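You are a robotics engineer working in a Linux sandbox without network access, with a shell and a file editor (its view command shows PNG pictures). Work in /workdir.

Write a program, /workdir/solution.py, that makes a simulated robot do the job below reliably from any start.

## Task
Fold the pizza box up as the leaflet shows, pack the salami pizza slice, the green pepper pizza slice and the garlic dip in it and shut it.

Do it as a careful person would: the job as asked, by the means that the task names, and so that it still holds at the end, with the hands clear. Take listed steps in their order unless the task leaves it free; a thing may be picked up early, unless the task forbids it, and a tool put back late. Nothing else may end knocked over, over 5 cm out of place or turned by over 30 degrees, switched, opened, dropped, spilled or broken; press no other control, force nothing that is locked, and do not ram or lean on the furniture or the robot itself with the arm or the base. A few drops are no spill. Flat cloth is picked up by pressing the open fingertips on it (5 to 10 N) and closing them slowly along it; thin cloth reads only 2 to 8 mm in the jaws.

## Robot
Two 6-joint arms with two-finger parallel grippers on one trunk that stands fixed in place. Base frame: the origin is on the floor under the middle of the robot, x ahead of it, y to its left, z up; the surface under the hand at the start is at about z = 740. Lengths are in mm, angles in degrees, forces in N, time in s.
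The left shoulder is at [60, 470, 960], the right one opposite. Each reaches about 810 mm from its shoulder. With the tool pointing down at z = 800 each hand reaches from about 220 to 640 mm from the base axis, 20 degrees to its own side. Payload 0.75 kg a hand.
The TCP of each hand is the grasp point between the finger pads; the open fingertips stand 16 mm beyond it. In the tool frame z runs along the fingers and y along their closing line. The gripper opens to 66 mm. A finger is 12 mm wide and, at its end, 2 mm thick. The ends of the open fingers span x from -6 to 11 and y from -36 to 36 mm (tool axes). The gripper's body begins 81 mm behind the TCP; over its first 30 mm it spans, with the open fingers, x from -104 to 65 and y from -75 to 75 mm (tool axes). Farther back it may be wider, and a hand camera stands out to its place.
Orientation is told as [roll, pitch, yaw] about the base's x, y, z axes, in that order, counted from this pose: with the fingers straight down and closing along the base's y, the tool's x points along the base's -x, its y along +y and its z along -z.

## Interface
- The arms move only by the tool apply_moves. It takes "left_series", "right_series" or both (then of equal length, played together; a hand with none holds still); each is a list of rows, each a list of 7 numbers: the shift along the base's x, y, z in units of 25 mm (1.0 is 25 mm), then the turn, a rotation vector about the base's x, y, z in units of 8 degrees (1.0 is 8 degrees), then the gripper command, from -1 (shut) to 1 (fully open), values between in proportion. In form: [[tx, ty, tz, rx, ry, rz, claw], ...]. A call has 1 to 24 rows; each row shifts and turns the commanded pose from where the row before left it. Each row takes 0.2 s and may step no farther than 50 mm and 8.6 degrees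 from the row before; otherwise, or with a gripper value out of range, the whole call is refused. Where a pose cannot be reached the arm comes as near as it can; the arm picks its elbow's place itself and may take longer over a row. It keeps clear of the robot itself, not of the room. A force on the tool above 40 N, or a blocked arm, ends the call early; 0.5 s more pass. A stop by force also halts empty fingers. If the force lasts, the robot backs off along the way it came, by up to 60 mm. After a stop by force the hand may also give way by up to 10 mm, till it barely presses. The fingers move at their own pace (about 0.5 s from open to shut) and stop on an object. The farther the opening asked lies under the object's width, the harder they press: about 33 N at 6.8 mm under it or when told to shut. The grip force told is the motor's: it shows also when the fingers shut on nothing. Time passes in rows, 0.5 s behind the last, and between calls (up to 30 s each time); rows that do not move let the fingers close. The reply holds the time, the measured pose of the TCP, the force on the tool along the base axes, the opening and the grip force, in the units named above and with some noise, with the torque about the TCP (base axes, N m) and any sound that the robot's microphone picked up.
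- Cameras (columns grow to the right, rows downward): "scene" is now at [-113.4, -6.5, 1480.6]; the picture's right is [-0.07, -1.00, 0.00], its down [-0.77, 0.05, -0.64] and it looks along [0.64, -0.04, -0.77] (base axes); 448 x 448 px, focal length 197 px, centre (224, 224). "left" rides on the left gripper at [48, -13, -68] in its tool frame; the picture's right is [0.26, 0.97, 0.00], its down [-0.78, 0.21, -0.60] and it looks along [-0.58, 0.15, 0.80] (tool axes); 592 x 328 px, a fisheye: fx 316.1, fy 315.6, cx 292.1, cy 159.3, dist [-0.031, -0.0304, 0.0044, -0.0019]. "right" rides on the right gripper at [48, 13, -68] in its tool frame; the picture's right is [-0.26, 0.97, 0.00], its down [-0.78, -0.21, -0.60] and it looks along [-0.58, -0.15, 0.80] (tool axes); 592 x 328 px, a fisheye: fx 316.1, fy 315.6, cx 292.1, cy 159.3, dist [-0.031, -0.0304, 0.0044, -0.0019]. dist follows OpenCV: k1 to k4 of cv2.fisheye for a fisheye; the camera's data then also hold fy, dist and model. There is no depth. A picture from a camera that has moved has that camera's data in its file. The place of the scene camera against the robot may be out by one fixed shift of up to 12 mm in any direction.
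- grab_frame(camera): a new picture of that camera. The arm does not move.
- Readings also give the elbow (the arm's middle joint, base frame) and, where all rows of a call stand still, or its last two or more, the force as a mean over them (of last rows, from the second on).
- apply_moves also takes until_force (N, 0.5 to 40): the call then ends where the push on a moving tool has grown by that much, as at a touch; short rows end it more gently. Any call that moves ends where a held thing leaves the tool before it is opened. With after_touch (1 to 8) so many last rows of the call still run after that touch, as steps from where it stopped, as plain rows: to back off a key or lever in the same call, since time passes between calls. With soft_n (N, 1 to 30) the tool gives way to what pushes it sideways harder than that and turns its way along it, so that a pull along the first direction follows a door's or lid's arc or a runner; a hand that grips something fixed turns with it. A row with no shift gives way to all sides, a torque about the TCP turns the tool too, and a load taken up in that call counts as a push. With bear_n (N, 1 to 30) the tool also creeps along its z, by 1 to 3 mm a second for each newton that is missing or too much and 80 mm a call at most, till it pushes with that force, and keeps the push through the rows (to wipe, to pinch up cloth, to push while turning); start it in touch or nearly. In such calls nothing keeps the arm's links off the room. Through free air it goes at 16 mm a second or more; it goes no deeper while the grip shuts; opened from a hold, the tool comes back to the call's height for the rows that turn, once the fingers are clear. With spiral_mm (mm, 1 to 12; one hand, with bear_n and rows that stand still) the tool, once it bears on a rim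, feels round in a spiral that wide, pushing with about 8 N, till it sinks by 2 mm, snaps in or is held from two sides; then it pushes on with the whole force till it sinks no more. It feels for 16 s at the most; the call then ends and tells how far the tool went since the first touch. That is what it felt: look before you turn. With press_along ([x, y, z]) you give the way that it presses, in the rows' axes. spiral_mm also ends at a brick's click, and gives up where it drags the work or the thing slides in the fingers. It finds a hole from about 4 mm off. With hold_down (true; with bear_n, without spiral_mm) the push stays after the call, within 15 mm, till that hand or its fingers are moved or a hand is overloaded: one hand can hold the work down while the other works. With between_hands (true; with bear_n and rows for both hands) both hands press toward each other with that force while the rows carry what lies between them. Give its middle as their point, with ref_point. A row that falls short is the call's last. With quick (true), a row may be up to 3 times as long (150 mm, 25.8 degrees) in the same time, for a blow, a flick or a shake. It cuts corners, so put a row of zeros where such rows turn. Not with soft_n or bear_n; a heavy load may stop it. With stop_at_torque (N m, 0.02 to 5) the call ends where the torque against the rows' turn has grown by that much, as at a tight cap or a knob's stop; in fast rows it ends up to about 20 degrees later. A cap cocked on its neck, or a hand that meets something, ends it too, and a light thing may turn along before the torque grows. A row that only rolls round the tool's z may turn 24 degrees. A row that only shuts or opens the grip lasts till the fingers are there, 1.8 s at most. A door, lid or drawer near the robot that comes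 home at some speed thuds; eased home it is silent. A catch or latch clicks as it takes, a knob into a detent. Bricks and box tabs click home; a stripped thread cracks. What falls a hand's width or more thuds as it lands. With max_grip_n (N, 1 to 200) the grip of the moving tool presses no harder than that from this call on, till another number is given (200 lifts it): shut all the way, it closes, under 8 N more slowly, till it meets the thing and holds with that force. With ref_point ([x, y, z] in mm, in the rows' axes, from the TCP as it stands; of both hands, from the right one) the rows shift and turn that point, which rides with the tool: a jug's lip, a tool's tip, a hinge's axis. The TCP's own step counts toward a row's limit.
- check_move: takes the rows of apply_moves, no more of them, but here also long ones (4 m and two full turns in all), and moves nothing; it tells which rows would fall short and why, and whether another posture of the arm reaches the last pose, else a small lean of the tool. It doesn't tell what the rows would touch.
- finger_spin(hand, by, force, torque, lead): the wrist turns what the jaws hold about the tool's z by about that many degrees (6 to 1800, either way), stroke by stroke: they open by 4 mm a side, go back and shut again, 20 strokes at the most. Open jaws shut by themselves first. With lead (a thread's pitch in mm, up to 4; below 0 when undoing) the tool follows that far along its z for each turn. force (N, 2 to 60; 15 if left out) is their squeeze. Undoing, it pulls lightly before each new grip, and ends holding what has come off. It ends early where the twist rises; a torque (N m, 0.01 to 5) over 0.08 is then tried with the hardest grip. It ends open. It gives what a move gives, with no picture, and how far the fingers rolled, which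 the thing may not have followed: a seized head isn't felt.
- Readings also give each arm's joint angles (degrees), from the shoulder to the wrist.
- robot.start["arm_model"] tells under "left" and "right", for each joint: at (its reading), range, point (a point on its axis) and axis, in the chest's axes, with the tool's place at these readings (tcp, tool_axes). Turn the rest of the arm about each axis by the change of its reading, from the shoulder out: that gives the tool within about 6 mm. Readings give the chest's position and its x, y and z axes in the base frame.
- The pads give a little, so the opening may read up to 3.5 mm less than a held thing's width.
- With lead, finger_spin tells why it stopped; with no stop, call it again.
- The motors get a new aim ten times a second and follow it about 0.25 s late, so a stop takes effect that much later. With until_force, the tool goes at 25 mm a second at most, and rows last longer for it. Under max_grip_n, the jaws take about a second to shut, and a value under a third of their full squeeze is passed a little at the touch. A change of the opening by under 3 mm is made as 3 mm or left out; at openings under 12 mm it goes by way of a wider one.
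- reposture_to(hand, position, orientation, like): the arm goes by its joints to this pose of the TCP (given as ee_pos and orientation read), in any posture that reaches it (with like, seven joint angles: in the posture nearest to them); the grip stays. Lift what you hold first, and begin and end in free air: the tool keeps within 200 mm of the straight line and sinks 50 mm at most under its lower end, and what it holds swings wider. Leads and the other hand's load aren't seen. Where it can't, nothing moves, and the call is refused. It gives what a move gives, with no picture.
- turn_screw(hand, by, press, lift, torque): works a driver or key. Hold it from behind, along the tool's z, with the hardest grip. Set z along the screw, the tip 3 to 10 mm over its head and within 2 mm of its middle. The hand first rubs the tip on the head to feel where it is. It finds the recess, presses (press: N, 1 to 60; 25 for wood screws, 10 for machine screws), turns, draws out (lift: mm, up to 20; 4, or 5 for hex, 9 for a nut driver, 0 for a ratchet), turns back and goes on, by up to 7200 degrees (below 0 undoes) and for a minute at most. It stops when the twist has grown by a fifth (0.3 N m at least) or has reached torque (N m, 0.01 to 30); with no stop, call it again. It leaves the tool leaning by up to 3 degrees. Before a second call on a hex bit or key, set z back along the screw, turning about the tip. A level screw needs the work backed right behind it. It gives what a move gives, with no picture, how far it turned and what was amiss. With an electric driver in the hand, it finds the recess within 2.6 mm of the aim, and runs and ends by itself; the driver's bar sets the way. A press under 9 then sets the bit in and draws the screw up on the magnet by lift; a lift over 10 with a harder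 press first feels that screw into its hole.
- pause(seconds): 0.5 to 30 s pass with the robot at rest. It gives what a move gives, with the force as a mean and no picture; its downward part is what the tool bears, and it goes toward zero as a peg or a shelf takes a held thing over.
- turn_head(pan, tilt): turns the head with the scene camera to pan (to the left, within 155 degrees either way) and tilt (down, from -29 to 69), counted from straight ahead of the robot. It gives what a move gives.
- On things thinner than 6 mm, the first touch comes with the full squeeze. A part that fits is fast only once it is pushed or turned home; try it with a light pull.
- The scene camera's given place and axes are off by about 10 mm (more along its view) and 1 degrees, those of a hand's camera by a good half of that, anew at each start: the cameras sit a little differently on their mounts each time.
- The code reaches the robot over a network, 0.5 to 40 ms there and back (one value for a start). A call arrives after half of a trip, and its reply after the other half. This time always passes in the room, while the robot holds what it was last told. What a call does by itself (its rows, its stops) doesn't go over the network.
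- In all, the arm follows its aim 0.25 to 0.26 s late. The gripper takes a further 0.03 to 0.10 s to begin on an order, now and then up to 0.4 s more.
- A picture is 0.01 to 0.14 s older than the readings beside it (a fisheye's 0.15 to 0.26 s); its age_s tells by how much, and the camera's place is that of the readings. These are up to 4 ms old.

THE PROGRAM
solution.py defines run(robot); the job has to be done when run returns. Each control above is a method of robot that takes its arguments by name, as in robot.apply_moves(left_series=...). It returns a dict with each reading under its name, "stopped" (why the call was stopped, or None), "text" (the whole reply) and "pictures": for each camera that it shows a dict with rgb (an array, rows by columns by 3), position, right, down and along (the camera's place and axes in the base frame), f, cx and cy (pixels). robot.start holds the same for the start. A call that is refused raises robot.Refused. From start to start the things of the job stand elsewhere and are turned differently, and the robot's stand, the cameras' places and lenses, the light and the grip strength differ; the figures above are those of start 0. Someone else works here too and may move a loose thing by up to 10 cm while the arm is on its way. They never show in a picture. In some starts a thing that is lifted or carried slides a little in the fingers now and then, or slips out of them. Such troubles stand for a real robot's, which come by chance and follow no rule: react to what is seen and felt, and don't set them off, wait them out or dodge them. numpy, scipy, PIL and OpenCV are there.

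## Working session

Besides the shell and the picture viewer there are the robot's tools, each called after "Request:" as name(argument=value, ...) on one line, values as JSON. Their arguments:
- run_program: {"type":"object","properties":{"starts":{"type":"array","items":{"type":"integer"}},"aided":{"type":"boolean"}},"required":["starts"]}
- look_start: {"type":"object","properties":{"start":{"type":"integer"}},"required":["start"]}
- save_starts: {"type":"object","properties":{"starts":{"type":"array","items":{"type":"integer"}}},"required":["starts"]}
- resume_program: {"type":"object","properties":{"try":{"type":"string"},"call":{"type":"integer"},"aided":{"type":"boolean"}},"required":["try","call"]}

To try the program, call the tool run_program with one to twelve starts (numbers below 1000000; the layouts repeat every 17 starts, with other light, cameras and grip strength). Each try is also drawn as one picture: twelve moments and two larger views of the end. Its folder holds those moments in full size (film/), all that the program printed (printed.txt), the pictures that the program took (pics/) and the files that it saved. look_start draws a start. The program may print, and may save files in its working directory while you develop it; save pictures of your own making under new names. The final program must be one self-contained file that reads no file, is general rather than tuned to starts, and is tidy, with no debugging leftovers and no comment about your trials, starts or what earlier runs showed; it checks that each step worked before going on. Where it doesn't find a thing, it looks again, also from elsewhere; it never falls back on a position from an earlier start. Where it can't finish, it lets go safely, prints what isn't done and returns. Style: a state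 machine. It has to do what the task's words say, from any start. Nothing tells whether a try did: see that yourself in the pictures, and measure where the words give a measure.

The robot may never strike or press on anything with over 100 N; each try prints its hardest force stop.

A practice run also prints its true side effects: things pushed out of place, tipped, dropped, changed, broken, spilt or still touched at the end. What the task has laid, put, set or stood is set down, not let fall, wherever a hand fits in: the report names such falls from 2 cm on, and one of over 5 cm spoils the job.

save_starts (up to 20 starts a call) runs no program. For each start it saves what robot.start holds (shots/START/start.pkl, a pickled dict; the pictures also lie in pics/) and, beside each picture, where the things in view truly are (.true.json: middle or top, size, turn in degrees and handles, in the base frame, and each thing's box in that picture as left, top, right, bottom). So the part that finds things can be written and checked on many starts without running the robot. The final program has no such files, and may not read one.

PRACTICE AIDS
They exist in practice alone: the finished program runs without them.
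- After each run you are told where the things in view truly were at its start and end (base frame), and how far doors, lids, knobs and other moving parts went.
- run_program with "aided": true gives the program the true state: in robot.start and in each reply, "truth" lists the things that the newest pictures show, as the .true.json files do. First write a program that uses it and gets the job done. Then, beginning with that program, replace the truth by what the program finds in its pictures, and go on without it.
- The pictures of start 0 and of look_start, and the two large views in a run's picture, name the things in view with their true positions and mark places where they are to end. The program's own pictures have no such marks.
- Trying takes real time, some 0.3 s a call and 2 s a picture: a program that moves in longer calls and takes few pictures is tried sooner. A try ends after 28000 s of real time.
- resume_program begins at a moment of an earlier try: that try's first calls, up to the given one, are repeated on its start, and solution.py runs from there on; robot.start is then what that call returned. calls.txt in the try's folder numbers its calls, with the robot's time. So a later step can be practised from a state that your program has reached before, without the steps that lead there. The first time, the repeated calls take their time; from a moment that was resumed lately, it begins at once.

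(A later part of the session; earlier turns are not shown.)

Request:
run_program(starts=[136,137,138,139,141,142,144,146,147,148,149,151])

```text
start 136: the program ran to its end; ended at 1186 s after 643 calls; force stops 0; side effects: none; picture: runs/084_start136/film.png
truly, at the start (base frame, mm): pizza box middle [539.0, -265.0, 741.0], turned 5.0 degrees; salami pizza slice middle [636.0, 243.0, 761.0], turned -90.0 degrees; pizza box inside top [539.0, -263.0, 743.0], turned 5.0 degrees; green pepper pizza slice middle [549.0, 242.0, 761.0], turned 90.0 degrees; garlic dip middle [454.0, 243.0, 764.0], turned -90.0 degrees; pizza box left back ear middle [418.0, -160.0, 741.0], turned to 0.0 degrees (shut 90.0, open 0.0); pizza box left lid wing middle [417.0, -45.0, 741.0], turned to 0.0 degrees (shut 90.0, open 0.0); pizza box left side middle [428.0, -275.0, 741.0], turned to 0.0 degrees (shut 90.0, open 0.0); pizza box back wall middle [528.0, -149.0, 741.0], turned to -0.0 degrees (shut 90.0, open 0.0); pizza box lid middle [518.0, -39.0, 741.0], turned to 0.0 degrees (shut 90.0, open 0.0); pizza box left front ear middle [439.0, -392.0, 741.0], turned to -0.0 degrees (shut 90.0, open 0.0); pizza box lid flap middle [508.0, 67.0, 741.0], turned to 0.0 degrees (shut 90.0, open 0.0); pizza box front wall middle [550.0, -381.0, 741.0], turned to -0.0 degrees (shut 90.0, open 0.0); pizza box right back ear middle [639.0, -140.0, 741.0], turned to 0.0 degrees (shut 90.0, open 0.0); pizza box right lid wing middle [618.0, -26.0, 741.0], turned to 0.0 degrees (shut 90.0, open 0.0)
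truly, at the end (base frame, mm): pizza box middle [430.0, 13.0, 741.0], turned 180.0 degrees; salami pizza slice middle [462.0, 21.0, 752.0], turned 88.0 degrees; pizza box inside top [430.0, 11.0, 743.0], turned 180.0 degrees; green pepper pizza slice middle [395.0, 16.0, 752.0], turned 93.0 degrees; garlic dip middle [429.0, -32.0, 755.0], turned -113.0 degrees; pizza serving board middle [544.0, 243.0, 746.0], turned -90.0 degrees
truly, parts that move: pizza box left back ear turns from 90 (shut) to 0 (open) degrees: 0 at the start, -12.2 to 156.3 on the way, 89.4 at the end; pizza box left lid wing turns from 90 (shut) to 0 (open) degrees: 0 at the start, 0 to 156.7 on the way, 92.4 at the end; pizza box left side turns from 90 (shut) to 0 (open) degrees: 0 at the start, 0 to 141.8 on the way, 89.7 at the end; pizza box back wall turns from 90 (shut) to 0 (open) degrees: -0 at the start, -0.5 to 90.8 on the way, 87.6 at the end; pizza box lid turns from 90 (shut) to 0 (open) degrees: 0 at the start, -1.6 to 94.7 on the way, 94.6 at the end; pizza box left front ear turns from 90 (shut) to 0 (open) degrees: -0 at the start, -11.9 to 157.4 on the way, 89.6 at the end; pizza box lid flap turns from 90 (shut) to 0 (open) degrees: 0 at the start, 0 to 144.4 on the way, 85.1 at the end; pizza box front wall turns from 90 (shut) to 0 (open) degrees: -0 at the start, -2.9 to 90.6 on the way, 89.4 at the end

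start 137: the program ran to its end; ended at 1185 s after 658 calls; force stops 0; side effects: none; picture: runs/084_start137/film.png
truly, at the start (base frame, mm): pizza box middle [496.0, -273.0, 741.0], turned 10.0 degrees; salami pizza slice middle [642.0, 241.0, 761.0], turned -90.0 degrees; pizza box inside top [495.0, -272.0, 743.0], turned 10.0 degrees; green pepper pizza slice middle [555.0, 239.0, 761.0], turned 90.0 degrees; garlic dip middle [460.0, 240.0, 764.0], turned -90.0 degrees; pizza box lid flap middle [436.0, 55.0, 741.0], turned to 0.0 degrees (shut 90.0, open 0.0); pizza box left lid wing middle [355.0, -65.0, 741.0], turned to 0.0 degrees (shut 90.0, open 0.0); pizza box left back ear middle [366.0, -179.0, 741.0], turned to 0.0 degrees (shut 90.0, open 0.0); pizza serving board middle [550.0, 240.0, 746.0], turned -90.0 degrees; pizza box lid middle [455.0, -50.0, 741.0], turned to 0.0 degrees (shut 90.0, open 0.0); pizza box left side middle [386.0, -293.0, 741.0], turned to 0.0 degrees (shut 90.0, open 0.0); pizza box back wall middle [475.0, -159.0, 741.0], turned to -0.0 degrees (shut 90.0, open 0.0); pizza box right lid wing middle [554.0, -28.0, 741.0], turned to 0.0 degrees (shut 90.0, open 0.0)
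truly, at the end (base frame, mm): pizza box middle [408.0, 11.0, 741.0], turned 175.0 degrees; salami pizza slice middle [442.0, 15.0, 752.0], turned 82.0 degrees; pizza box inside top [408.0, 10.0, 743.0], turned 175.0 degrees; green pepper pizza slice middle [374.0, 16.0, 752.0], turned 87.0 degrees; garlic dip middle [400.0, -32.0, 755.0], turned -115.0 degrees
truly, parts that move: pizza box lid flap turns from 90 (shut) to 0 (open) degrees: 0 at the start, 0 to 143.4 on the way, 85.1 at the end; pizza box left lid wing turns from 90 (shut) to 0 (open) degrees: 0 at the start, -0.1 to 154.1 on the way, 91 at the end; pizza box left back ear turns from 90 (shut) to 0 (open) degrees: 0 at the start, -6.8 to 155.3 on the way, 89.4 at the end; pizza box lid turns from 90 (shut) to 0 (open) degrees: 0 at the start, -1.7 to 94.7 on the way, 94.6 at the end; pizza box left side turns from 90 (shut) to 0 (open) degrees: 0 at the start, 0 to 139.1 on the way, 89.6 at the end; pizza box back wall turns from 90 (shut) to 0 (open) degrees: -0 at the start, -2.4 to 90.5 on the way, 87.6 at the end; pizza box right lid wing turns from 90 (shut) to 0 (open) degrees: 0 at the start, 0 to 153.4 on the way, 90.7 at the end; pizza box left front ear turns from 90 (shut) to 0 (open) degrees: -0 at the start, -6.8 to 157.2 on the way, 89.6 at the end

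start 138: the program ran to its end; ended at 1000 s after 568 calls; force stops 0; side effects: none; picture: runs/084_start138/film.png
truly, at the start (base frame, mm): pizza box middle [264.0, -195.0, 741.0], turned -5.0 degrees; salami pizza slice middle [442.0, 291.0, 761.0], turned -90.0 degrees; pizza box inside top [264.0, -193.0, 743.0], turned -5.0 degrees; green pepper pizza slice middle [355.0, 289.0, 761.0], turned 90.0 degrees; garlic dip middle [260.0, 290.0, 764.0], turned -90.0 degrees; pizza box right back ear middle [385.0, -90.0, 741.0], turned to 0.0 degrees (shut 90.0, open 0.0); pizza box back wall middle [275.0, -79.0, 741.0], turned to -0.0 degrees (shut 90.0, open 0.0); pizza box right lid wing middle [386.0, 25.0, 741.0], turned to 0.0 degrees (shut 90.0, open 0.0); pizza box lid middle [285.0, 32.0, 741.0], turned to 0.0 degrees (shut 90.0, open 0.0); pizza box right side middle [375.0, -205.0, 741.0], turned to 0.0 degrees (shut 90.0, open 0.0); pizza serving board middle [350.0, 290.0, 746.0], turned -90.0 degrees; pizza box left back ear middle [164.0, -69.0, 741.0], turned to 0.0 degrees (shut 90.0, open 0.0); pizza box lid flap middle [295.0, 138.0, 741.0], turned to 0.0 degrees (shut 90.0, open 0.0); pizza box left lid wing middle [185.0, 44.0, 741.0], turned to 0.0 degrees (shut 90.0, open 0.0); pizza box left side middle [153.0, -184.0, 741.0], turned to -0.0 degrees (shut 90.0, open 0.0); pizza box right front ear middle [363.0, -322.0, 741.0], turned to -0.0 degrees (shut 90.0, open 0.0)
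truly, at the end (base frame, mm): pizza box middle [407.0, 1.0, 741.0], turned 169.0 degrees; salami pizza slice middle [439.0, 5.0, 752.0], turned 79.0 degrees; pizza box inside top [407.0, 0.0, 743.0], turned 169.0 degrees; green pepper pizza slice middle [376.0, 14.0, 752.0], turned 81.0 degrees; garlic dip middle [399.0, -39.0, 755.0], turned -102.0 degrees; pizza serving board middle [350.0, 290.0, 746.0], turned -90.0 degrees
truly, parts that move: pizza box right back ear turns from 90 (shut) to 0 (open) degrees: 0 at the start, -14.8 to 157.5 on the way, 89.4 at the end; pizza box back wall turns from 90 (shut) to 0 (open) degrees: -0 at the start, -2.4 to 90.5 on the way, 87.6 at the end; pizza box right lid wing turns from 90 (shut) to 0 (open) degrees: 0 at the start, 0 to 151.3 on the way, 89.6 at the end; pizza box lid turns from 90 (shut) to 0 (open) degrees: 0 at the start, -1.2 to 94.7 on the way, 94.6 at the end; pizza box right side turns from 90 (shut) to 0 (open) degrees: 0 at the start, 0 to 143 on the way, 89.6 at the end; pizza box left back ear turns from 90 (shut) to 0 (open) degrees: 0 at the start, -11.2 to 153.2 on the way, 89.4 at the end; pizza box lid flap turns from 90 (shut) to 0 (open) degrees: 0 at the start, 0 to 141.8 on the way, 85.1 at the end; pizza box left lid wing turns from 90 (shut) to 0 (open) degrees: 0 at the start, 0 to 153.3 on the way, 90.3 at the end

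start 139: the program ran to its end; ended at 974 s after 529 calls; force stops 0; side effects: none; picture: runs/084_start139/film.png
truly, at the start (base frame, mm): pizza box middle [329.0, -65.0, 741.0], turned -5.0 degrees; salami pizza slice middle [440.0, 452.0, 761.0], turned -89.0 degrees; pizza box inside top [329.0, -63.0, 743.0], turned -5.0 degrees; green pepper pizza slice middle [353.0, 450.0, 761.0], turned 91.0 degrees; garlic dip middle [258.0, 449.0, 764.0], turned -89.0 degrees; pizza box left back ear middle [228.0, 60.0, 741.0], turned to 0.0 degrees (shut 90.0, open 0.0); pizza box back wall middle [339.0, 51.0, 741.0], turned to -0.0 degrees (shut 90.0, open 0.0); pizza box left side middle [218.0, -55.0, 741.0], turned to 0.0 degrees (shut 90.0, open 0.0); pizza serving board middle [348.0, 450.0, 746.0], turned -89.0 degrees; pizza box left lid wing middle [248.0, 174.0, 741.0], turned to 0.0 degrees (shut 90.0, open 0.0); pizza box lid middle [349.0, 162.0, 741.0], turned to 0.0 degrees (shut 90.0, open 0.0); pizza box right back ear middle [449.0, 41.0, 741.0], turned to 0.0 degrees (shut 90.0, open 0.0); pizza box right side middle [440.0, -74.0, 741.0], turned to 0.0 degrees (shut 90.0, open 0.0); pizza box right lid wing middle [450.0, 156.0, 741.0], turned to 0.0 degrees (shut 90.0, open 0.0); pizza box front wall middle [319.0, -180.0, 741.0], turned to -0.0 degrees (shut 90.0, open 0.0); pizza box left front ear middle [208.0, -172.0, 741.0], turned to -0.0 degrees (shut 90.0, open 0.0)
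truly, at the end (base frame, mm): pizza box middle [399.0, 0.0, 741.0], turned 173.0 degrees; salami pizza slice middle [432.0, 6.0, 752.0], turned 83.0 degrees; pizza box inside top [399.0, -2.0, 743.0], turned 173.0 degrees; green pepper pizza slice middle [366.0, 6.0, 752.0], turned 85.0 degrees; garlic dip middle [395.0, -44.0, 755.0], turned -140.0 degrees; pizza serving board middle [348.0, 450.0, 746.0], turned -89.0 degrees
truly, parts that move: pizza box left back ear turns from 90 (shut) to 0 (open) degrees: 0 at the start, -13.1 to 156 on the way, 89.4 at the end; pizza box back wall turns from 90 (shut) to 0 (open) degrees: -0 at the start, -1.9 to 90.7 on the way, 87.6 at the end; pizza box left side turns from 90 (shut) to 0 (open) degrees: 0 at the start, 0 to 142.2 on the way, 89.6 at the end; pizza box left lid wing turns from 90 (shut) to 0 (open) degrees: 0 at the start, 0 to 156.6 on the way, 92.5 at the end; pizza box lid turns from 90 (shut) to 0 (open) degrees: 0 at the start, -1.2 to 94.7 on the way, 94.6 at the end; pizza box right back ear turns from 90 (shut) to 0 (open) degrees: 0 at the start, -18.7 to 152.8 on the way, 89.4 at the end; pizza box right side turns from 90 (shut) to 0 (open) degrees: 0 at the start, 0 to 144.2 on the way, 89.6 at the end; pizza box right lid wing turns from 90 (shut) to 0 (open) degrees: 0 at the start, 0 to 153.7 on the way, 90.7 at the end

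start 141: the program ran to its end; ended at 1024 s after 562 calls; force stops 0; side effects: none; picture: runs/084_start141/film.png
truly, at the start (base frame, mm): pizza box middle [289.0, -90.0, 741.0], turned 11.0 degrees; salami pizza slice middle [442.0, 390.0, 761.0], turned -90.0 degrees; pizza box inside top [288.0, -88.0, 743.0], turned 11.0 degrees; green pepper pizza slice middle [355.0, 389.0, 761.0], turned 90.0 degrees; garlic dip middle [260.0, 390.0, 764.0], turned -90.0 degrees; pizza box back wall middle [266.0, 24.0, 741.0], turned to -0.0 degrees (shut 90.0, open 0.0); pizza box right back ear middle [375.0, 45.0, 741.0], turned to 0.0 degrees (shut 90.0, open 0.0); pizza box lid middle [245.0, 133.0, 741.0], turned to -0.0 degrees (shut 90.0, open 0.0); pizza box left back ear middle [157.0, 2.0, 741.0], turned to 0.0 degrees (shut 90.0, open 0.0); pizza box right lid wing middle [343.0, 156.0, 741.0], turned to 0.0 degrees (shut 90.0, open 0.0); pizza box right side middle [398.0, -68.0, 741.0], turned to 0.0 degrees (shut 90.0, open 0.0); pizza box left lid wing middle [145.0, 117.0, 741.0], turned to 0.0 degrees (shut 90.0, open 0.0); pizza box left side middle [180.0, -111.0, 741.0], turned to 0.0 degrees (shut 90.0, open 0.0); pizza box lid flap middle [224.0, 237.0, 741.0], turned to 0.0 degrees (shut 90.0, open 0.0); pizza box front wall middle [311.0, -204.0, 741.0], turned to -0.0 degrees (shut 90.0, open 0.0); pizza box right front ear middle [420.0, -184.0, 741.0], turned to -0.0 degrees (shut 90.0, open 0.0)
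truly, at the end (base frame, mm): pizza box middle [394.0, -1.0, 741.0], turned 176.0 degrees; salami pizza slice middle [428.0, 6.0, 752.0], turned 85.0 degrees; pizza box inside top [394.0, -3.0, 743.0], turned 176.0 degrees; green pepper pizza slice middle [361.0, 7.0, 752.0], turned 89.0 degrees; garlic dip middle [391.0, -45.0, 755.0], turned -125.0 degrees; pizza serving board middle [350.0, 390.0, 746.0], turned -90.0 degrees
truly, parts that move: pizza box back wall turns from 90 (shut) to 0 (open) degrees: -0 at the start, -1.5 to 90.5 on the way, 87.6 at the end; pizza box right back ear turns from 90 (shut) to 0 (open) degrees: 0 at the start, -19 to 159.2 on the way, 89.4 at the end; pizza box lid turns from 90 (shut) to 0 (open) degrees: -0 at the start, -1.2 to 94.7 on the way, 94.6 at the end; pizza box left back ear turns from 90 (shut) to 0 (open) degrees: 0 at the start, -8.2 to 155.4 on the way, 89.4 at the end; pizza box right lid wing turns from 90 (shut) to 0 (open) degrees: 0 at the start, 0 to 153.6 on the way, 90.6 at the end; pizza box right side turns from 90 (shut) to 0 (open) degrees: 0 at the start, 0 to 144.3 on the way, 89.6 at the end; pizza box left lid wing turns from 90 (shut) to 0 (open) degrees: 0 at the start, 0 to 155.8 on the way, 92.2 at the end; pizza box left side turns from 90 (shut) to 0 (open) degrees: 0 at the start, 0 to 139.9 on the way, 89.6 at the end
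fold_sides: the box does not look as it should

start 142: the program ran to its end; ended at 1067 s after 603 calls; force stops 0; side effects: none; picture: runs/084_start142/film.png
truly, at the start (base frame, mm): pizza box middle [393.0, -161.0, 741.0], turned 0.0 degrees; salami pizza slice middle [542.0, 291.0, 761.0], turned -90.0 degrees; pizza box inside top [393.0, -160.0, 743.0], turned 0.0 degrees; green pepper pizza slice middle [455.0, 289.0, 761.0], turned 90.0 degrees; garlic dip middle [360.0, 290.0, 764.0], turned -90.0 degrees; pizza serving board middle [450.0, 290.0, 746.0], turned -90.0 degrees; pizza box back wall middle [394.0, -45.0, 741.0], turned to -0.0 degrees (shut 90.0, open 0.0); pizza box lid flap middle [395.0, 172.0, 741.0], turned to 0.0 degrees (shut 90.0, open 0.0); pizza box left back ear middle [283.0, -45.0, 741.0], turned to 0.0 degrees (shut 90.0, open 0.0); pizza box lid middle [395.0, 66.0, 741.0], turned to 0.0 degrees (shut 90.0, open 0.0); pizza box left lid wing middle [294.0, 70.0, 741.0], turned to 0.0 degrees (shut 90.0, open 0.0); pizza box left side middle [282.0, -161.0, 741.0], turned to 0.0 degrees (shut 90.0, open 0.0); pizza box right back ear middle [505.0, -46.0, 741.0], turned to 0.0 degrees (shut 90.0, open 0.0); pizza box right lid wing middle [496.0, 69.0, 741.0], turned to 0.0 degrees (shut 90.0, open 0.0); pizza box right side middle [505.0, -162.0, 741.0], turned to 0.0 degrees (shut 90.0, open 0.0); pizza box front wall middle [393.0, -278.0, 741.0], turned to -0.0 degrees (shut 90.0, open 0.0)
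truly, at the end (base frame, mm): pizza box middle [406.0, -6.0, 741.0], turned 174.0 degrees; salami pizza slice middle [440.0, 5.0, 752.0], turned 83.0 degrees; pizza box inside top [406.0, -8.0, 743.0], turned 174.0 degrees; green pepper pizza slice middle [371.0, 3.0, 752.0], turned 86.0 degrees; garlic dip middle [401.0, -50.0, 755.0], turned -115.0 degrees; pizza serving board middle [450.0, 290.0, 746.0], turned -90.0 degrees
truly, parts that move: pizza box back wall turns from 90 (shut) to 0 (open) degrees: -0 at the start, -0.3 to 90.6 on the way, 87.6 at the end; pizza box lid flap turns from 90 (shut) to 0 (open) degrees: 0 at the start, 0 to 139.2 on the way, 85.1 at the end; pizza box left back ear turns from 90 (shut) to 0 (open) degrees: 0 at the start, -6.7 to 156.9 on the way, 89.4 at the end; pizza box lid turns from 90 (shut) to 0 (open) degrees: 0 at the start, -1.2 to 94.7 on the way, 94.6 at the end; pizza box left lid wing turns from 90 (shut) to 0 (open) degrees: 0 at the start, 0 to 158.8 on the way, 94 at the end; pizza box left side turns from 90 (shut) to 0 (open) degrees: 0 at the start, 0 to 138.9 on the way, 89.6 at the end; pizza box right back ear turns from 90 (shut) to 0 (open) degrees: 0 at the start, -14.8 to 158 on the way, 89.4 at the end; pizza box right lid wing turns from 90 (shut) to 0 (open) degrees: 0 at the start, 0 to 151.4 on the way, 89.7 at the end

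start 144: the program ran to its end; ended at 1016 s after 565 calls; force stops 0; side effects: none; picture: runs/084_start144/film.png
truly, at the start (base frame, mm): pizza box middle [339.0, -186.0, 741.0], turned 22.0 degrees; salami pizza slice middle [492.0, 291.0, 761.0], turned -90.0 degrees; pizza box inside top [338.0, -185.0, 743.0], turned 22.0 degrees; green pepper pizza slice middle [405.0, 289.0, 761.0], turned 90.0 degrees; garlic dip middle [310.0, 290.0, 764.0], turned -90.0 degrees; pizza box right back ear middle [398.0, -37.0, 741.0], turned to 0.0 degrees (shut 90.0, open 0.0); pizza box back wall middle [295.0, -79.0, 741.0], turned to -0.0 degrees (shut 90.0, open 0.0); pizza box right lid wing middle [345.0, 65.0, 741.0], turned to 0.0 degrees (shut 90.0, open 0.0); pizza box lid middle [253.0, 24.0, 741.0], turned to -0.0 degrees (shut 90.0, open 0.0); pizza serving board middle [400.0, 290.0, 746.0], turned -90.0 degrees; pizza box right side middle [442.0, -144.0, 741.0], turned to -0.0 degrees (shut 90.0, open 0.0); pizza box left back ear middle [192.0, -121.0, 741.0], turned to 0.0 degrees (shut 90.0, open 0.0); pizza box left lid wing middle [158.0, -11.0, 741.0], turned to 0.0 degrees (shut 90.0, open 0.0); pizza box left side middle [236.0, -228.0, 741.0], turned to 0.0 degrees (shut 90.0, open 0.0); pizza box lid flap middle [213.0, 123.0, 741.0], turned to 0.0 degrees (shut 90.0, open 0.0); pizza box right front ear middle [486.0, -253.0, 741.0], turned to -0.0 degrees (shut 90.0, open 0.0)
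truly, at the end (base frame, mm): pizza box middle [401.0, 4.0, 741.0], turned 177.0 degrees; salami pizza slice middle [433.0, 14.0, 752.0], turned 85.0 degrees; pizza box inside top [401.0, 3.0, 743.0], turned 177.0 degrees; green pepper pizza slice middle [366.0, 12.0, 752.0], turned 90.0 degrees; garlic dip middle [397.0, -39.0, 755.0], turned -111.0 degrees; pizza serving board middle [400.0, 290.0, 746.0], turned -90.0 degrees
truly, parts that move: pizza box right back ear turns from 90 (shut) to 0 (open) degrees: 0 at the start, -16 to 155.2 on the way, 89.4 at the end; pizza box back wall turns from 90 (shut) to 0 (open) degrees: -0 at the start, -1.2 to 90.6 on the way, 87.6 at the end; pizza box right lid wing turns from 90 (shut) to 0 (open) degrees: 0 at the start, 0 to 154.9 on the way, 91.8 at the end; pizza box lid turns from 90 (shut) to 0 (open) degrees: -0 at the start, -1.2 to 94.6 on the way, 94.6 at the end; pizza box right side turns from 90 (shut) to 0 (open) degrees: -0 at the start, -0 to 143.2 on the way, 89.6 at the end; pizza box left back ear turns from 90 (shut) to 0 (open) degrees: 0 at the start, -14.5 to 158.4 on the way, 89.4 at the end; pizza box left lid wing turns from 90 (shut) to 0 (open) degrees: 0 at the start, 0 to 161.5 on the way, 95.5 at the end; pizza box left side turns from 90 (shut) to 0 (open) degrees: 0 at the start, 0 to 142.9 on the way, 89.6 at the end

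start 146: the program ran to its end; ended at 1024 s after 559 calls; force stops 0; side effects: none; picture: runs/084_start146/film.png
truly, at the start (base frame, mm): pizza box middle [466.0, -218.0, 741.0], turned -1.0 degrees; salami pizza slice middle [542.0, 291.0, 761.0], turned -90.0 degrees; pizza box inside top [466.0, -217.0, 743.0], turned -1.0 degrees; green pepper pizza slice middle [455.0, 289.0, 761.0], turned 90.0 degrees; garlic dip middle [360.0, 290.0, 764.0], turned -90.0 degrees; pizza serving board middle [450.0, 290.0, 746.0], turned -90.0 degrees; pizza box left back ear middle [357.0, -100.0, 741.0], turned to 0.0 degrees (shut 90.0, open 0.0); pizza box left side middle [355.0, -216.0, 741.0], turned to 0.0 degrees (shut 90.0, open 0.0); pizza box left lid wing middle [370.0, 14.0, 741.0], turned to 0.0 degrees (shut 90.0, open 0.0); pizza box lid flap middle [473.0, 115.0, 741.0], turned to 0.0 degrees (shut 90.0, open 0.0); pizza box back wall middle [468.0, -102.0, 741.0], turned to -0.0 degrees (shut 90.0, open 0.0); pizza box lid middle [471.0, 9.0, 741.0], turned to 0.0 degrees (shut 90.0, open 0.0); pizza box left front ear middle [353.0, -334.0, 741.0], turned to -0.0 degrees (shut 90.0, open 0.0); pizza box right back ear middle [579.0, -105.0, 741.0], turned to 0.0 degrees (shut 90.0, open 0.0); pizza box right lid wing middle [572.0, 10.0, 741.0], turned to 0.0 degrees (shut 90.0, open 0.0); pizza box front wall middle [464.0, -335.0, 741.0], turned to -0.0 degrees (shut 90.0, open 0.0)
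truly, at the end (base frame, mm): pizza box middle [411.0, -2.0, 741.0], turned 178.0 degrees; salami pizza slice middle [444.0, 7.0, 752.0], turned 88.0 degrees; pizza box inside top [411.0, -4.0, 743.0], turned 178.0 degrees; green pepper pizza slice middle [376.0, 4.0, 752.0], turned 91.0 degrees; garlic dip middle [413.0, -43.0, 755.0], turned -116.0 degrees; pizza serving board middle [450.0, 290.0, 746.0], turned -90.0 degrees
truly, parts that move: pizza box left back ear turns from 90 (shut) to 0 (open) degrees: 0 at the start, -13.7 to 155.8 on the way, 89.4 at the end; pizza box left side turns from 90 (shut) to 0 (open) degrees: 0 at the start, 0 to 142.5 on the way, 89.8 at the end; pizza box left lid wing turns from 90 (shut) to 0 (open) degrees: 0 at the start, 0 to 157.4 on the way, 92.9 at the end; pizza box lid flap turns from 90 (shut) to 0 (open) degrees: 0 at the start, 0 to 141.7 on the way, 85.1 at the end; pizza box back wall turns from 90 (shut) to 0 (open) degrees: -0 at the start, -2 to 90.5 on the way, 87.6 at the end; pizza box lid turns from 90 (shut) to 0 (open) degrees: 0 at the start, -1.2 to 94.7 on the way, 94.6 at the end; pizza box left front ear turns from 90 (shut) to 0 (open) degrees: -0 at the start, -13.4 to 156.9 on the way, 89.6 at the end; pizza box right back ear turns from 90 (shut) to 0 (open) degrees: 0 at the start, -25.2 to 154.1 on the way, 89.4 at the end

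start 147: the program ran to its end; ended at 1185 s after 639 calls; force stops 0; side effects: none; picture: runs/084_start147/film.png
truly, at the start (base frame, mm): pizza box middle [485.0, -262.0, 741.0], turned 7.0 degrees; salami pizza slice middle [634.0, 302.0, 761.0], turned -91.0 degrees; pizza box inside top [485.0, -260.0, 743.0], turned 7.0 degrees; green pepper pizza slice middle [547.0, 302.0, 761.0], turned 89.0 degrees; garlic dip middle [452.0, 304.0, 764.0], turned -91.0 degrees; pizza box left back ear middle [362.0, -159.0, 741.0], turned to 0.0 degrees (shut 90.0, open 0.0); pizza box left lid wing middle [358.0, -44.0, 741.0], turned to 0.0 degrees (shut 90.0, open 0.0); pizza box back wall middle [472.0, -146.0, 741.0], turned to -0.0 degrees (shut 90.0, open 0.0); pizza box lid middle [459.0, -36.0, 741.0], turned to 0.0 degrees (shut 90.0, open 0.0); pizza box left side middle [375.0, -274.0, 741.0], turned to 0.0 degrees (shut 90.0, open 0.0); pizza box lid flap middle [447.0, 70.0, 741.0], turned to 0.0 degrees (shut 90.0, open 0.0); pizza box right lid wing middle [559.0, -21.0, 741.0], turned to 0.0 degrees (shut 90.0, open 0.0); pizza box right back ear middle [582.0, -134.0, 741.0], turned to 0.0 degrees (shut 90.0, open 0.0); pizza box left front ear middle [388.0, -391.0, 741.0], turned to -0.0 degrees (shut 90.0, open 0.0); pizza box right side middle [596.0, -249.0, 741.0], turned to 0.0 degrees (shut 90.0, open 0.0); pizza box front wall middle [499.0, -377.0, 741.0], turned to -0.0 degrees (shut 90.0, open 0.0)
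truly, at the end (base frame, mm): pizza box middle [430.0, 7.0, 741.0], turned 180.0 degrees; salami pizza slice middle [462.0, 15.0, 752.0], turned 88.0 degrees; pizza box inside top [430.0, 6.0, 743.0], turned 180.0 degrees; green pepper pizza slice middle [393.0, 12.0, 752.0], turned 92.0 degrees; garlic dip middle [425.0, -37.0, 755.0], turned -117.0 degrees; pizza serving board middle [542.0, 303.0, 746.0], turned -91.0 degrees
truly, parts that move: pizza box left back ear turns from 90 (shut) to 0 (open) degrees: 0 at the start, -13.5 to 154.6 on the way, 89.4 at the end; pizza box left lid wing turns from 90 (shut) to 0 (open) degrees: 0 at the start, 0 to 155.5 on the way, 91.9 at the end; pizza box back wall turns from 90 (shut) to 0 (open) degrees: -0 at the start, -1.7 to 90.5 on the way, 87.6 at the end; pizza box lid turns from 90 (shut) to 0 (open) degrees: 0 at the start, -1.6 to 94.7 on the way, 94.6 at the end; pizza box left side turns from 90 (shut) to 0 (open) degrees: 0 at the start, 0 to 142.4 on the way, 89.6 at the end; pizza box lid flap turns from 90 (shut) to 0 (open) degrees: 0 at the start, 0 to 142.8 on the way, 85.1 at the end; pizza box right lid wing turns from 90 (shut) to 0 (open) degrees: 0 at the start, -0.1 to 151.9 on the way, 90 at the end; pizza box right back ear turns from 90 (shut) to 0 (open) degrees: 0 at the start, -21.7 to 155.4 on the way, 89.4 at the end

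start 148: the program ran to its end; ended at 1075 s after 580 calls; force stops 1, the hardest at 40 N; side effects: none; picture: runs/084_start148/film.png
truly, at the start (base frame, mm): pizza box middle [306.0, -211.0, 741.0], turned -7.0 degrees; salami pizza slice middle [442.0, 291.0, 761.0], turned -90.0 degrees; pizza box inside top [306.0, -210.0, 743.0], turned -7.0 degrees; green pepper pizza slice middle [355.0, 289.0, 761.0], turned 90.0 degrees; garlic dip middle [260.0, 290.0, 764.0], turned -90.0 degrees; pizza box back wall middle [320.0, -96.0, 741.0], turned to -0.0 degrees (shut 90.0, open 0.0); pizza box left back ear middle [210.0, -83.0, 741.0], turned to 0.0 degrees (shut 90.0, open 0.0); pizza box lid middle [333.0, 14.0, 741.0], turned to 0.0 degrees (shut 90.0, open 0.0); pizza box left lid wing middle [233.0, 30.0, 741.0], turned to 0.0 degrees (shut 90.0, open 0.0); pizza serving board middle [350.0, 290.0, 746.0], turned -90.0 degrees; pizza box right back ear middle [430.0, -110.0, 741.0], turned to 0.0 degrees (shut 90.0, open 0.0); pizza box right lid wing middle [434.0, 6.0, 741.0], turned to 0.0 degrees (shut 90.0, open 0.0); pizza box left side middle [196.0, -198.0, 741.0], turned to 0.0 degrees (shut 90.0, open 0.0); pizza box lid flap middle [346.0, 120.0, 741.0], turned to 0.0 degrees (shut 90.0, open 0.0); pizza box right side middle [416.0, -225.0, 741.0], turned to 0.0 degrees (shut 90.0, open 0.0); pizza box front wall middle [292.0, -327.0, 741.0], turned to -0.0 degrees (shut 90.0, open 0.0)
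truly, at the end (base frame, mm): pizza box middle [401.0, -1.0, 741.0], turned 171.0 degrees; salami pizza slice middle [433.0, 4.0, 752.0], turned 80.0 degrees; pizza box inside top [401.0, -2.0, 743.0], turned 171.0 degrees; green pepper pizza slice middle [368.0, 7.0, 752.0], turned 83.0 degrees; garlic dip middle [394.0, -43.0, 755.0], turned -105.0 degrees; pizza serving board middle [350.0, 290.0, 746.0], turned -90.0 degrees
truly, parts that move: pizza box back wall turns from 90 (shut) to 0 (open) degrees: -0 at the start, -1.8 to 90.5 on the way, 87.6 at the end; pizza box left back ear turns from 90 (shut) to 0 (open) degrees: 0 at the start, -12.8 to 154.7 on the way, 89.4 at the end; pizza box lid turns from 90 (shut) to 0 (open) degrees: 0 at the start, -1.6 to 94.7 on the way, 94.6 at the end; pizza box left lid wing turns from 90 (shut) to 0 (open) degrees: 0 at the start, 0 to 156.2 on the way, 92.1 at the end; pizza box right back ear turns from 90 (shut) to 0 (open) degrees: 0 at the start, -14.8 to 154.5 on the way, 89.5 at the end; pizza box right lid wing turns from 90 (shut) to 0 (open) degrees: 0 at the start, 0 to 152.8 on the way, 90.2 at the end; pizza box left side turns from 90 (shut) to 0 (open) degrees: 0 at the start, 0 to 142.1 on the way, 89.6 at the end; pizza box lid flap turns from 90 (shut) to 0 (open) degrees: 0 at the start, 0 to 141.2 on the way, 85.1 at the end
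fold_flaps: the tray has slipped from under the hand

start 149: the program ran to its end; ended at 1051 s after 584 calls; force stops 0; side effects: none; picture: runs/084_start149/film.png
truly, at the start (base frame, mm): pizza box middle [309.0, -257.0, 741.0], turned -15.0 degrees; salami pizza slice middle [442.0, 241.0, 761.0], turned -90.0 degrees; pizza box inside top [309.0, -255.0, 743.0], turned -15.0 degrees; green pepper pizza slice middle [355.0, 239.0, 761.0], turned 90.0 degrees; garlic dip middle [260.0, 240.0, 764.0], turned -90.0 degrees; pizza serving board middle [350.0, 240.0, 746.0], turned -90.0 degrees; pizza box left back ear middle [232.0, -116.0, 741.0], turned to 0.0 degrees (shut 90.0, open 0.0); pizza box lid flap middle [396.0, 65.0, 741.0], turned to 0.0 degrees (shut 90.0, open 0.0); pizza box back wall middle [339.0, -145.0, 741.0], turned to -0.0 degrees (shut 90.0, open 0.0); pizza box left lid wing middle [271.0, -8.0, 741.0], turned to 0.0 degrees (shut 90.0, open 0.0); pizza box lid middle [368.0, -38.0, 741.0], turned to 0.0 degrees (shut 90.0, open 0.0); pizza box left side middle [201.0, -228.0, 741.0], turned to 0.0 degrees (shut 90.0, open 0.0); pizza box right back ear middle [446.0, -174.0, 741.0], turned to 0.0 degrees (shut 90.0, open 0.0); pizza box right lid wing middle [467.0, -61.0, 741.0], turned to 0.0 degrees (shut 90.0, open 0.0); pizza box right side middle [416.0, -286.0, 741.0], turned to 0.0 degrees (shut 90.0, open 0.0); pizza box left front ear middle [171.0, -341.0, 741.0], turned to -0.0 degrees (shut 90.0, open 0.0)
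truly, at the end (base frame, mm): pizza box middle [396.0, 9.0, 741.0], turned -178.0 degrees; salami pizza slice middle [428.0, 21.0, 752.0], turned 90.0 degrees; pizza box inside top [396.0, 7.0, 743.0], turned -178.0 degrees; green pepper pizza slice middle [364.0, 12.0, 752.0], turned 94.0 degrees; garlic dip middle [395.0, -34.0, 755.0], turned -97.0 degrees; pizza serving board middle [350.0, 240.0, 746.0], turned -90.0 degrees
truly, parts that move: pizza box left back ear turns from 90 (shut) to 0 (open) degrees: 0 at the start, -13.1 to 156 on the way, 89.4 at the end; pizza box lid flap turns from 90 (shut) to 0 (open) degrees: 0 at the start, 0 to 141.1 on the way, 85.1 at the end; pizza box back wall turns from 90 (shut) to 0 (open) degrees: -0 at the start, -1.5 to 90.5 on the way, 87.6 at the end; pizza box left lid wing turns from 90 (shut) to 0 (open) degrees: 0 at the start, 0 to 157.5 on the way, 91.4 at the end; pizza box lid turns from 90 (shut) to 0 (open) degrees: 0 at the start, -1.2 to 94.7 on the way, 94.6 at the end; pizza box left side turns from 90 (shut) to 0 (open) degrees: 0 at the start, 0 to 142.2 on the way, 89.6 at the end; pizza box right back ear turns from 90 (shut) to 0 (open) degrees: 0 at the start, -18.1 to 153.2 on the way, 89.4 at the end; pizza box right lid wing turns from 90 (shut) to 0 (open) degrees: 0 at the start, 0 to 153.5 on the way, 91 at the end

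start 151: the program ran to its end; ended at 1074 s after 614 calls; force stops 0; side effects: none; picture: runs/084_start151/film.png
truly, at the start (base frame, mm): pizza box middle [409.0, -217.0, 741.0], turned -8.0 degrees; salami pizza slice middle [542.0, 240.0, 761.0], turned -90.0 degrees; pizza box inside top [409.0, -216.0, 743.0], turned -8.0 degrees; green pepper pizza slice middle [455.0, 239.0, 761.0], turned 90.0 degrees; garlic dip middle [360.0, 240.0, 764.0], turned -90.0 degrees; pizza serving board middle [450.0, 240.0, 746.0], turned -90.0 degrees; pizza box left back ear middle [316.0, -86.0, 741.0], turned to 0.0 degrees (shut 90.0, open 0.0); pizza box left lid wing middle [343.0, 26.0, 741.0], turned to 0.0 degrees (shut 90.0, open 0.0); pizza box left side middle [299.0, -201.0, 741.0], turned to 0.0 degrees (shut 90.0, open 0.0); pizza box back wall middle [426.0, -102.0, 741.0], turned to -0.0 degrees (shut 90.0, open 0.0); pizza box lid flap middle [458.0, 113.0, 741.0], turned to 0.0 degrees (shut 90.0, open 0.0); pizza box lid middle [442.0, 7.0, 741.0], turned to 0.0 degrees (shut 90.0, open 0.0); pizza box left front ear middle [282.0, -317.0, 741.0], turned to -0.0 degrees (shut 90.0, open 0.0); pizza box right back ear middle [536.0, -119.0, 741.0], turned to 0.0 degrees (shut 90.0, open 0.0); pizza box right lid wing middle [543.0, -4.0, 741.0], turned to 0.0 degrees (shut 90.0, open 0.0); pizza box front wall middle [392.0, -332.0, 741.0], turned to -0.0 degrees (shut 90.0, open 0.0)
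truly, at the end (base frame, mm): pizza box middle [399.0, -4.0, 741.0], turned 179.0 degrees; salami pizza slice middle [433.0, 4.0, 752.0], turned 88.0 degrees; pizza box inside top [399.0, -6.0, 743.0], turned 179.0 degrees; green pepper pizza slice middle [365.0, -1.0, 752.0], turned 92.0 degrees; garlic dip middle [398.0, -50.0, 755.0], turned -109.0 degrees; pizza serving board middle [450.0, 240.0, 746.0], turned -90.0 degrees
truly, parts that move: pizza box left back ear turns from 90 (shut) to 0 (open) degrees: 0 at the start, -12.1 to 157 on the way, 89.4 at the end; pizza box left lid wing turns from 90 (shut) to 0 (open) degrees: 0 at the start, 0 to 153.9 on the way, 91 at the end; pizza box left side turns from 90 (shut) to 0 (open) degrees: 0 at the start, 0 to 141.8 on the way, 89.6 at the end; pizza box back wall turns from 90 (shut) to 0 (open) degrees: -0 at the start, -2.4 to 90.5 on the way, 87.6 at the end; pizza box lid flap turns from 90 (shut) to 0 (open) degrees: 0 at the start, 0 to 144 on the way, 85.1 at the end; pizza box lid turns from 90 (shut) to 0 (open) degrees: 0 at the start, -1.3 to 94.7 on the way, 94.6 at the end; pizza box left front ear turns from 90 (shut) to 0 (open) degrees: -0 at the start, -11.9 to 158.1 on the way, 89.6 at the end; pizza box right back ear turns from 90 (shut) to 0 (open) degrees: 0 at the start, -27.3 to 152.2 on the way, 89.4 at the end
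```

```bash
cd /workdir && python3 - <<'EOF'
import glob,cv2,numpy as np
ims=[]
for d in sorted(glob.glob('runs/084_start*')):
    f=sorted(glob.glob(d+'/pics/*right*.png'))[-1]; im=cv2.resize(cv2.imread(f),(400,222),interpolation=cv2.INTER_AREA)
    cv2.putText(im,d[-3:],(4,18),0,0.6,(0,255,255),2); ims.append(im)
cv2.imwrite('/tmp/ends.png',np.vstack([np.hstack(ims[i:i+3]) for i in range(0,12,3)]))
EOF
grep -n -i "stop\|force" runs/084_start148/calls.txt | head; grep -n turn_head runs/084_start148/calls.txt runs/084_start141/calls.txt; ls runs/084_start148/pics | grep png | grep -B3 -A1 scene | tail -6; ls runs/084_start141/pics | grep png | grep -B3 -A1 scene | tail -6
```

```text
runs/084_start148/calls.txt:3:3 7.3 s turn_head
runs/084_start148/calls.txt:380:380 735.0 s turn_head
runs/084_start141/calls.txt:3:3 7.8 s turn_head
runs/084_start141/calls.txt:25:25 40.7 s turn_head
--
389_right.png
392_right.png
402_right.png
426_scene.png
429_right.png
--
016_right.png
019_right.png
026_right.png
032_scene.png
035_right.png
```

View /tmp/ends.png

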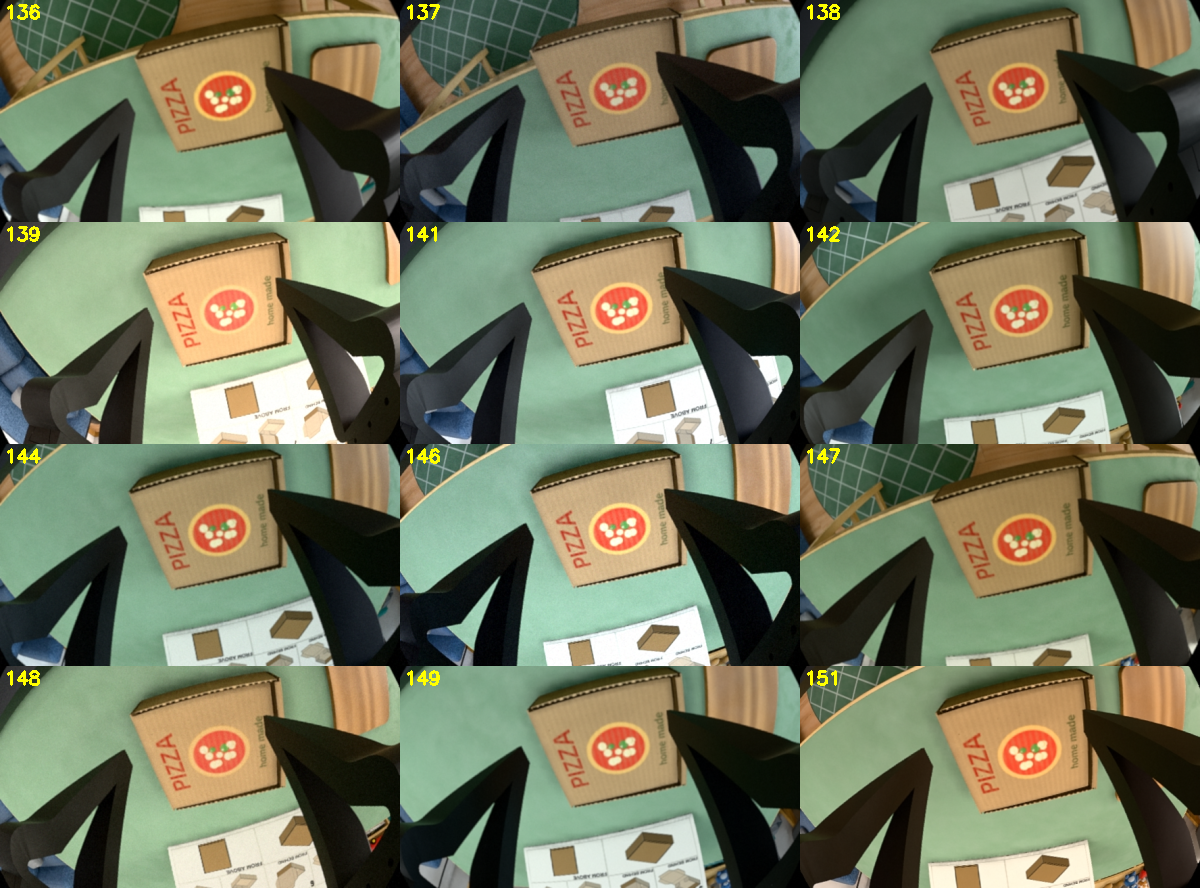

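```bash
cd /workdir && python3 - <<'EOF'
import glob,cv2,numpy as np
ims=[]
for s,n in (('141','019'),('141','026'),('141','035'),('148','392'),('148','402'),('148','429')):
    im=cv2.resize(cv2.imread('runs/084_start%s/pics/%s_right.png'%(s,n)),(400,222),interpolation=cv2.INTER_AREA)
    cv2.putText(im,s+':'+n,(4,18),0,0.6,(0,255,255),2); ims.append(im)
cv2.imwrite('/tmp/rec.png',np.vstack([np.hstack(ims[i:i+3]) for i in (0,3)]))
EOF
sed -n '356,380p' runs/084_start148/calls.txt | awk '{printf "%s:%s:%s ",$1,$2,substr($4,1,5)}'; echo; sed -n '12,25p' runs/084_start141/calls.txt | awk '{printf "%s:%s:%s ",$1,$2,substr($4,1,5)}'
```

```text
356:682.9:apply 357:685.6:apply 358:686.4:apply 359:686.4:grab_ 360:688.0:apply 361:688.7:apply 362:690.2:apply 363:691.3:apply 364:692.0:apply 365:695.6:apply 366:696.6:apply 367:699.1:apply 368:700.0:apply 369:704.5:apply 370:708.7:apply 371:709.4:apply 372:710.7:apply 373:713.8:apply 374:718.8:apply 375:724.1:apply 376:726.0:apply 377:729.1:apply 378:730.2:apply 379:733.7:apply 380:735.0:turn_ 
12:21.9:apply 13:21.9:grab_ 14:24.5:apply 15:25.2:apply 16:25.2:grab_ 17:27.0:apply 18:32.2:apply 19:33.5:apply 20:34.2:apply 21:34.2:grab_ 22:36.0:apply 23:38.6:apply 24:39.5:apply 25:40.7:turn_ 
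```

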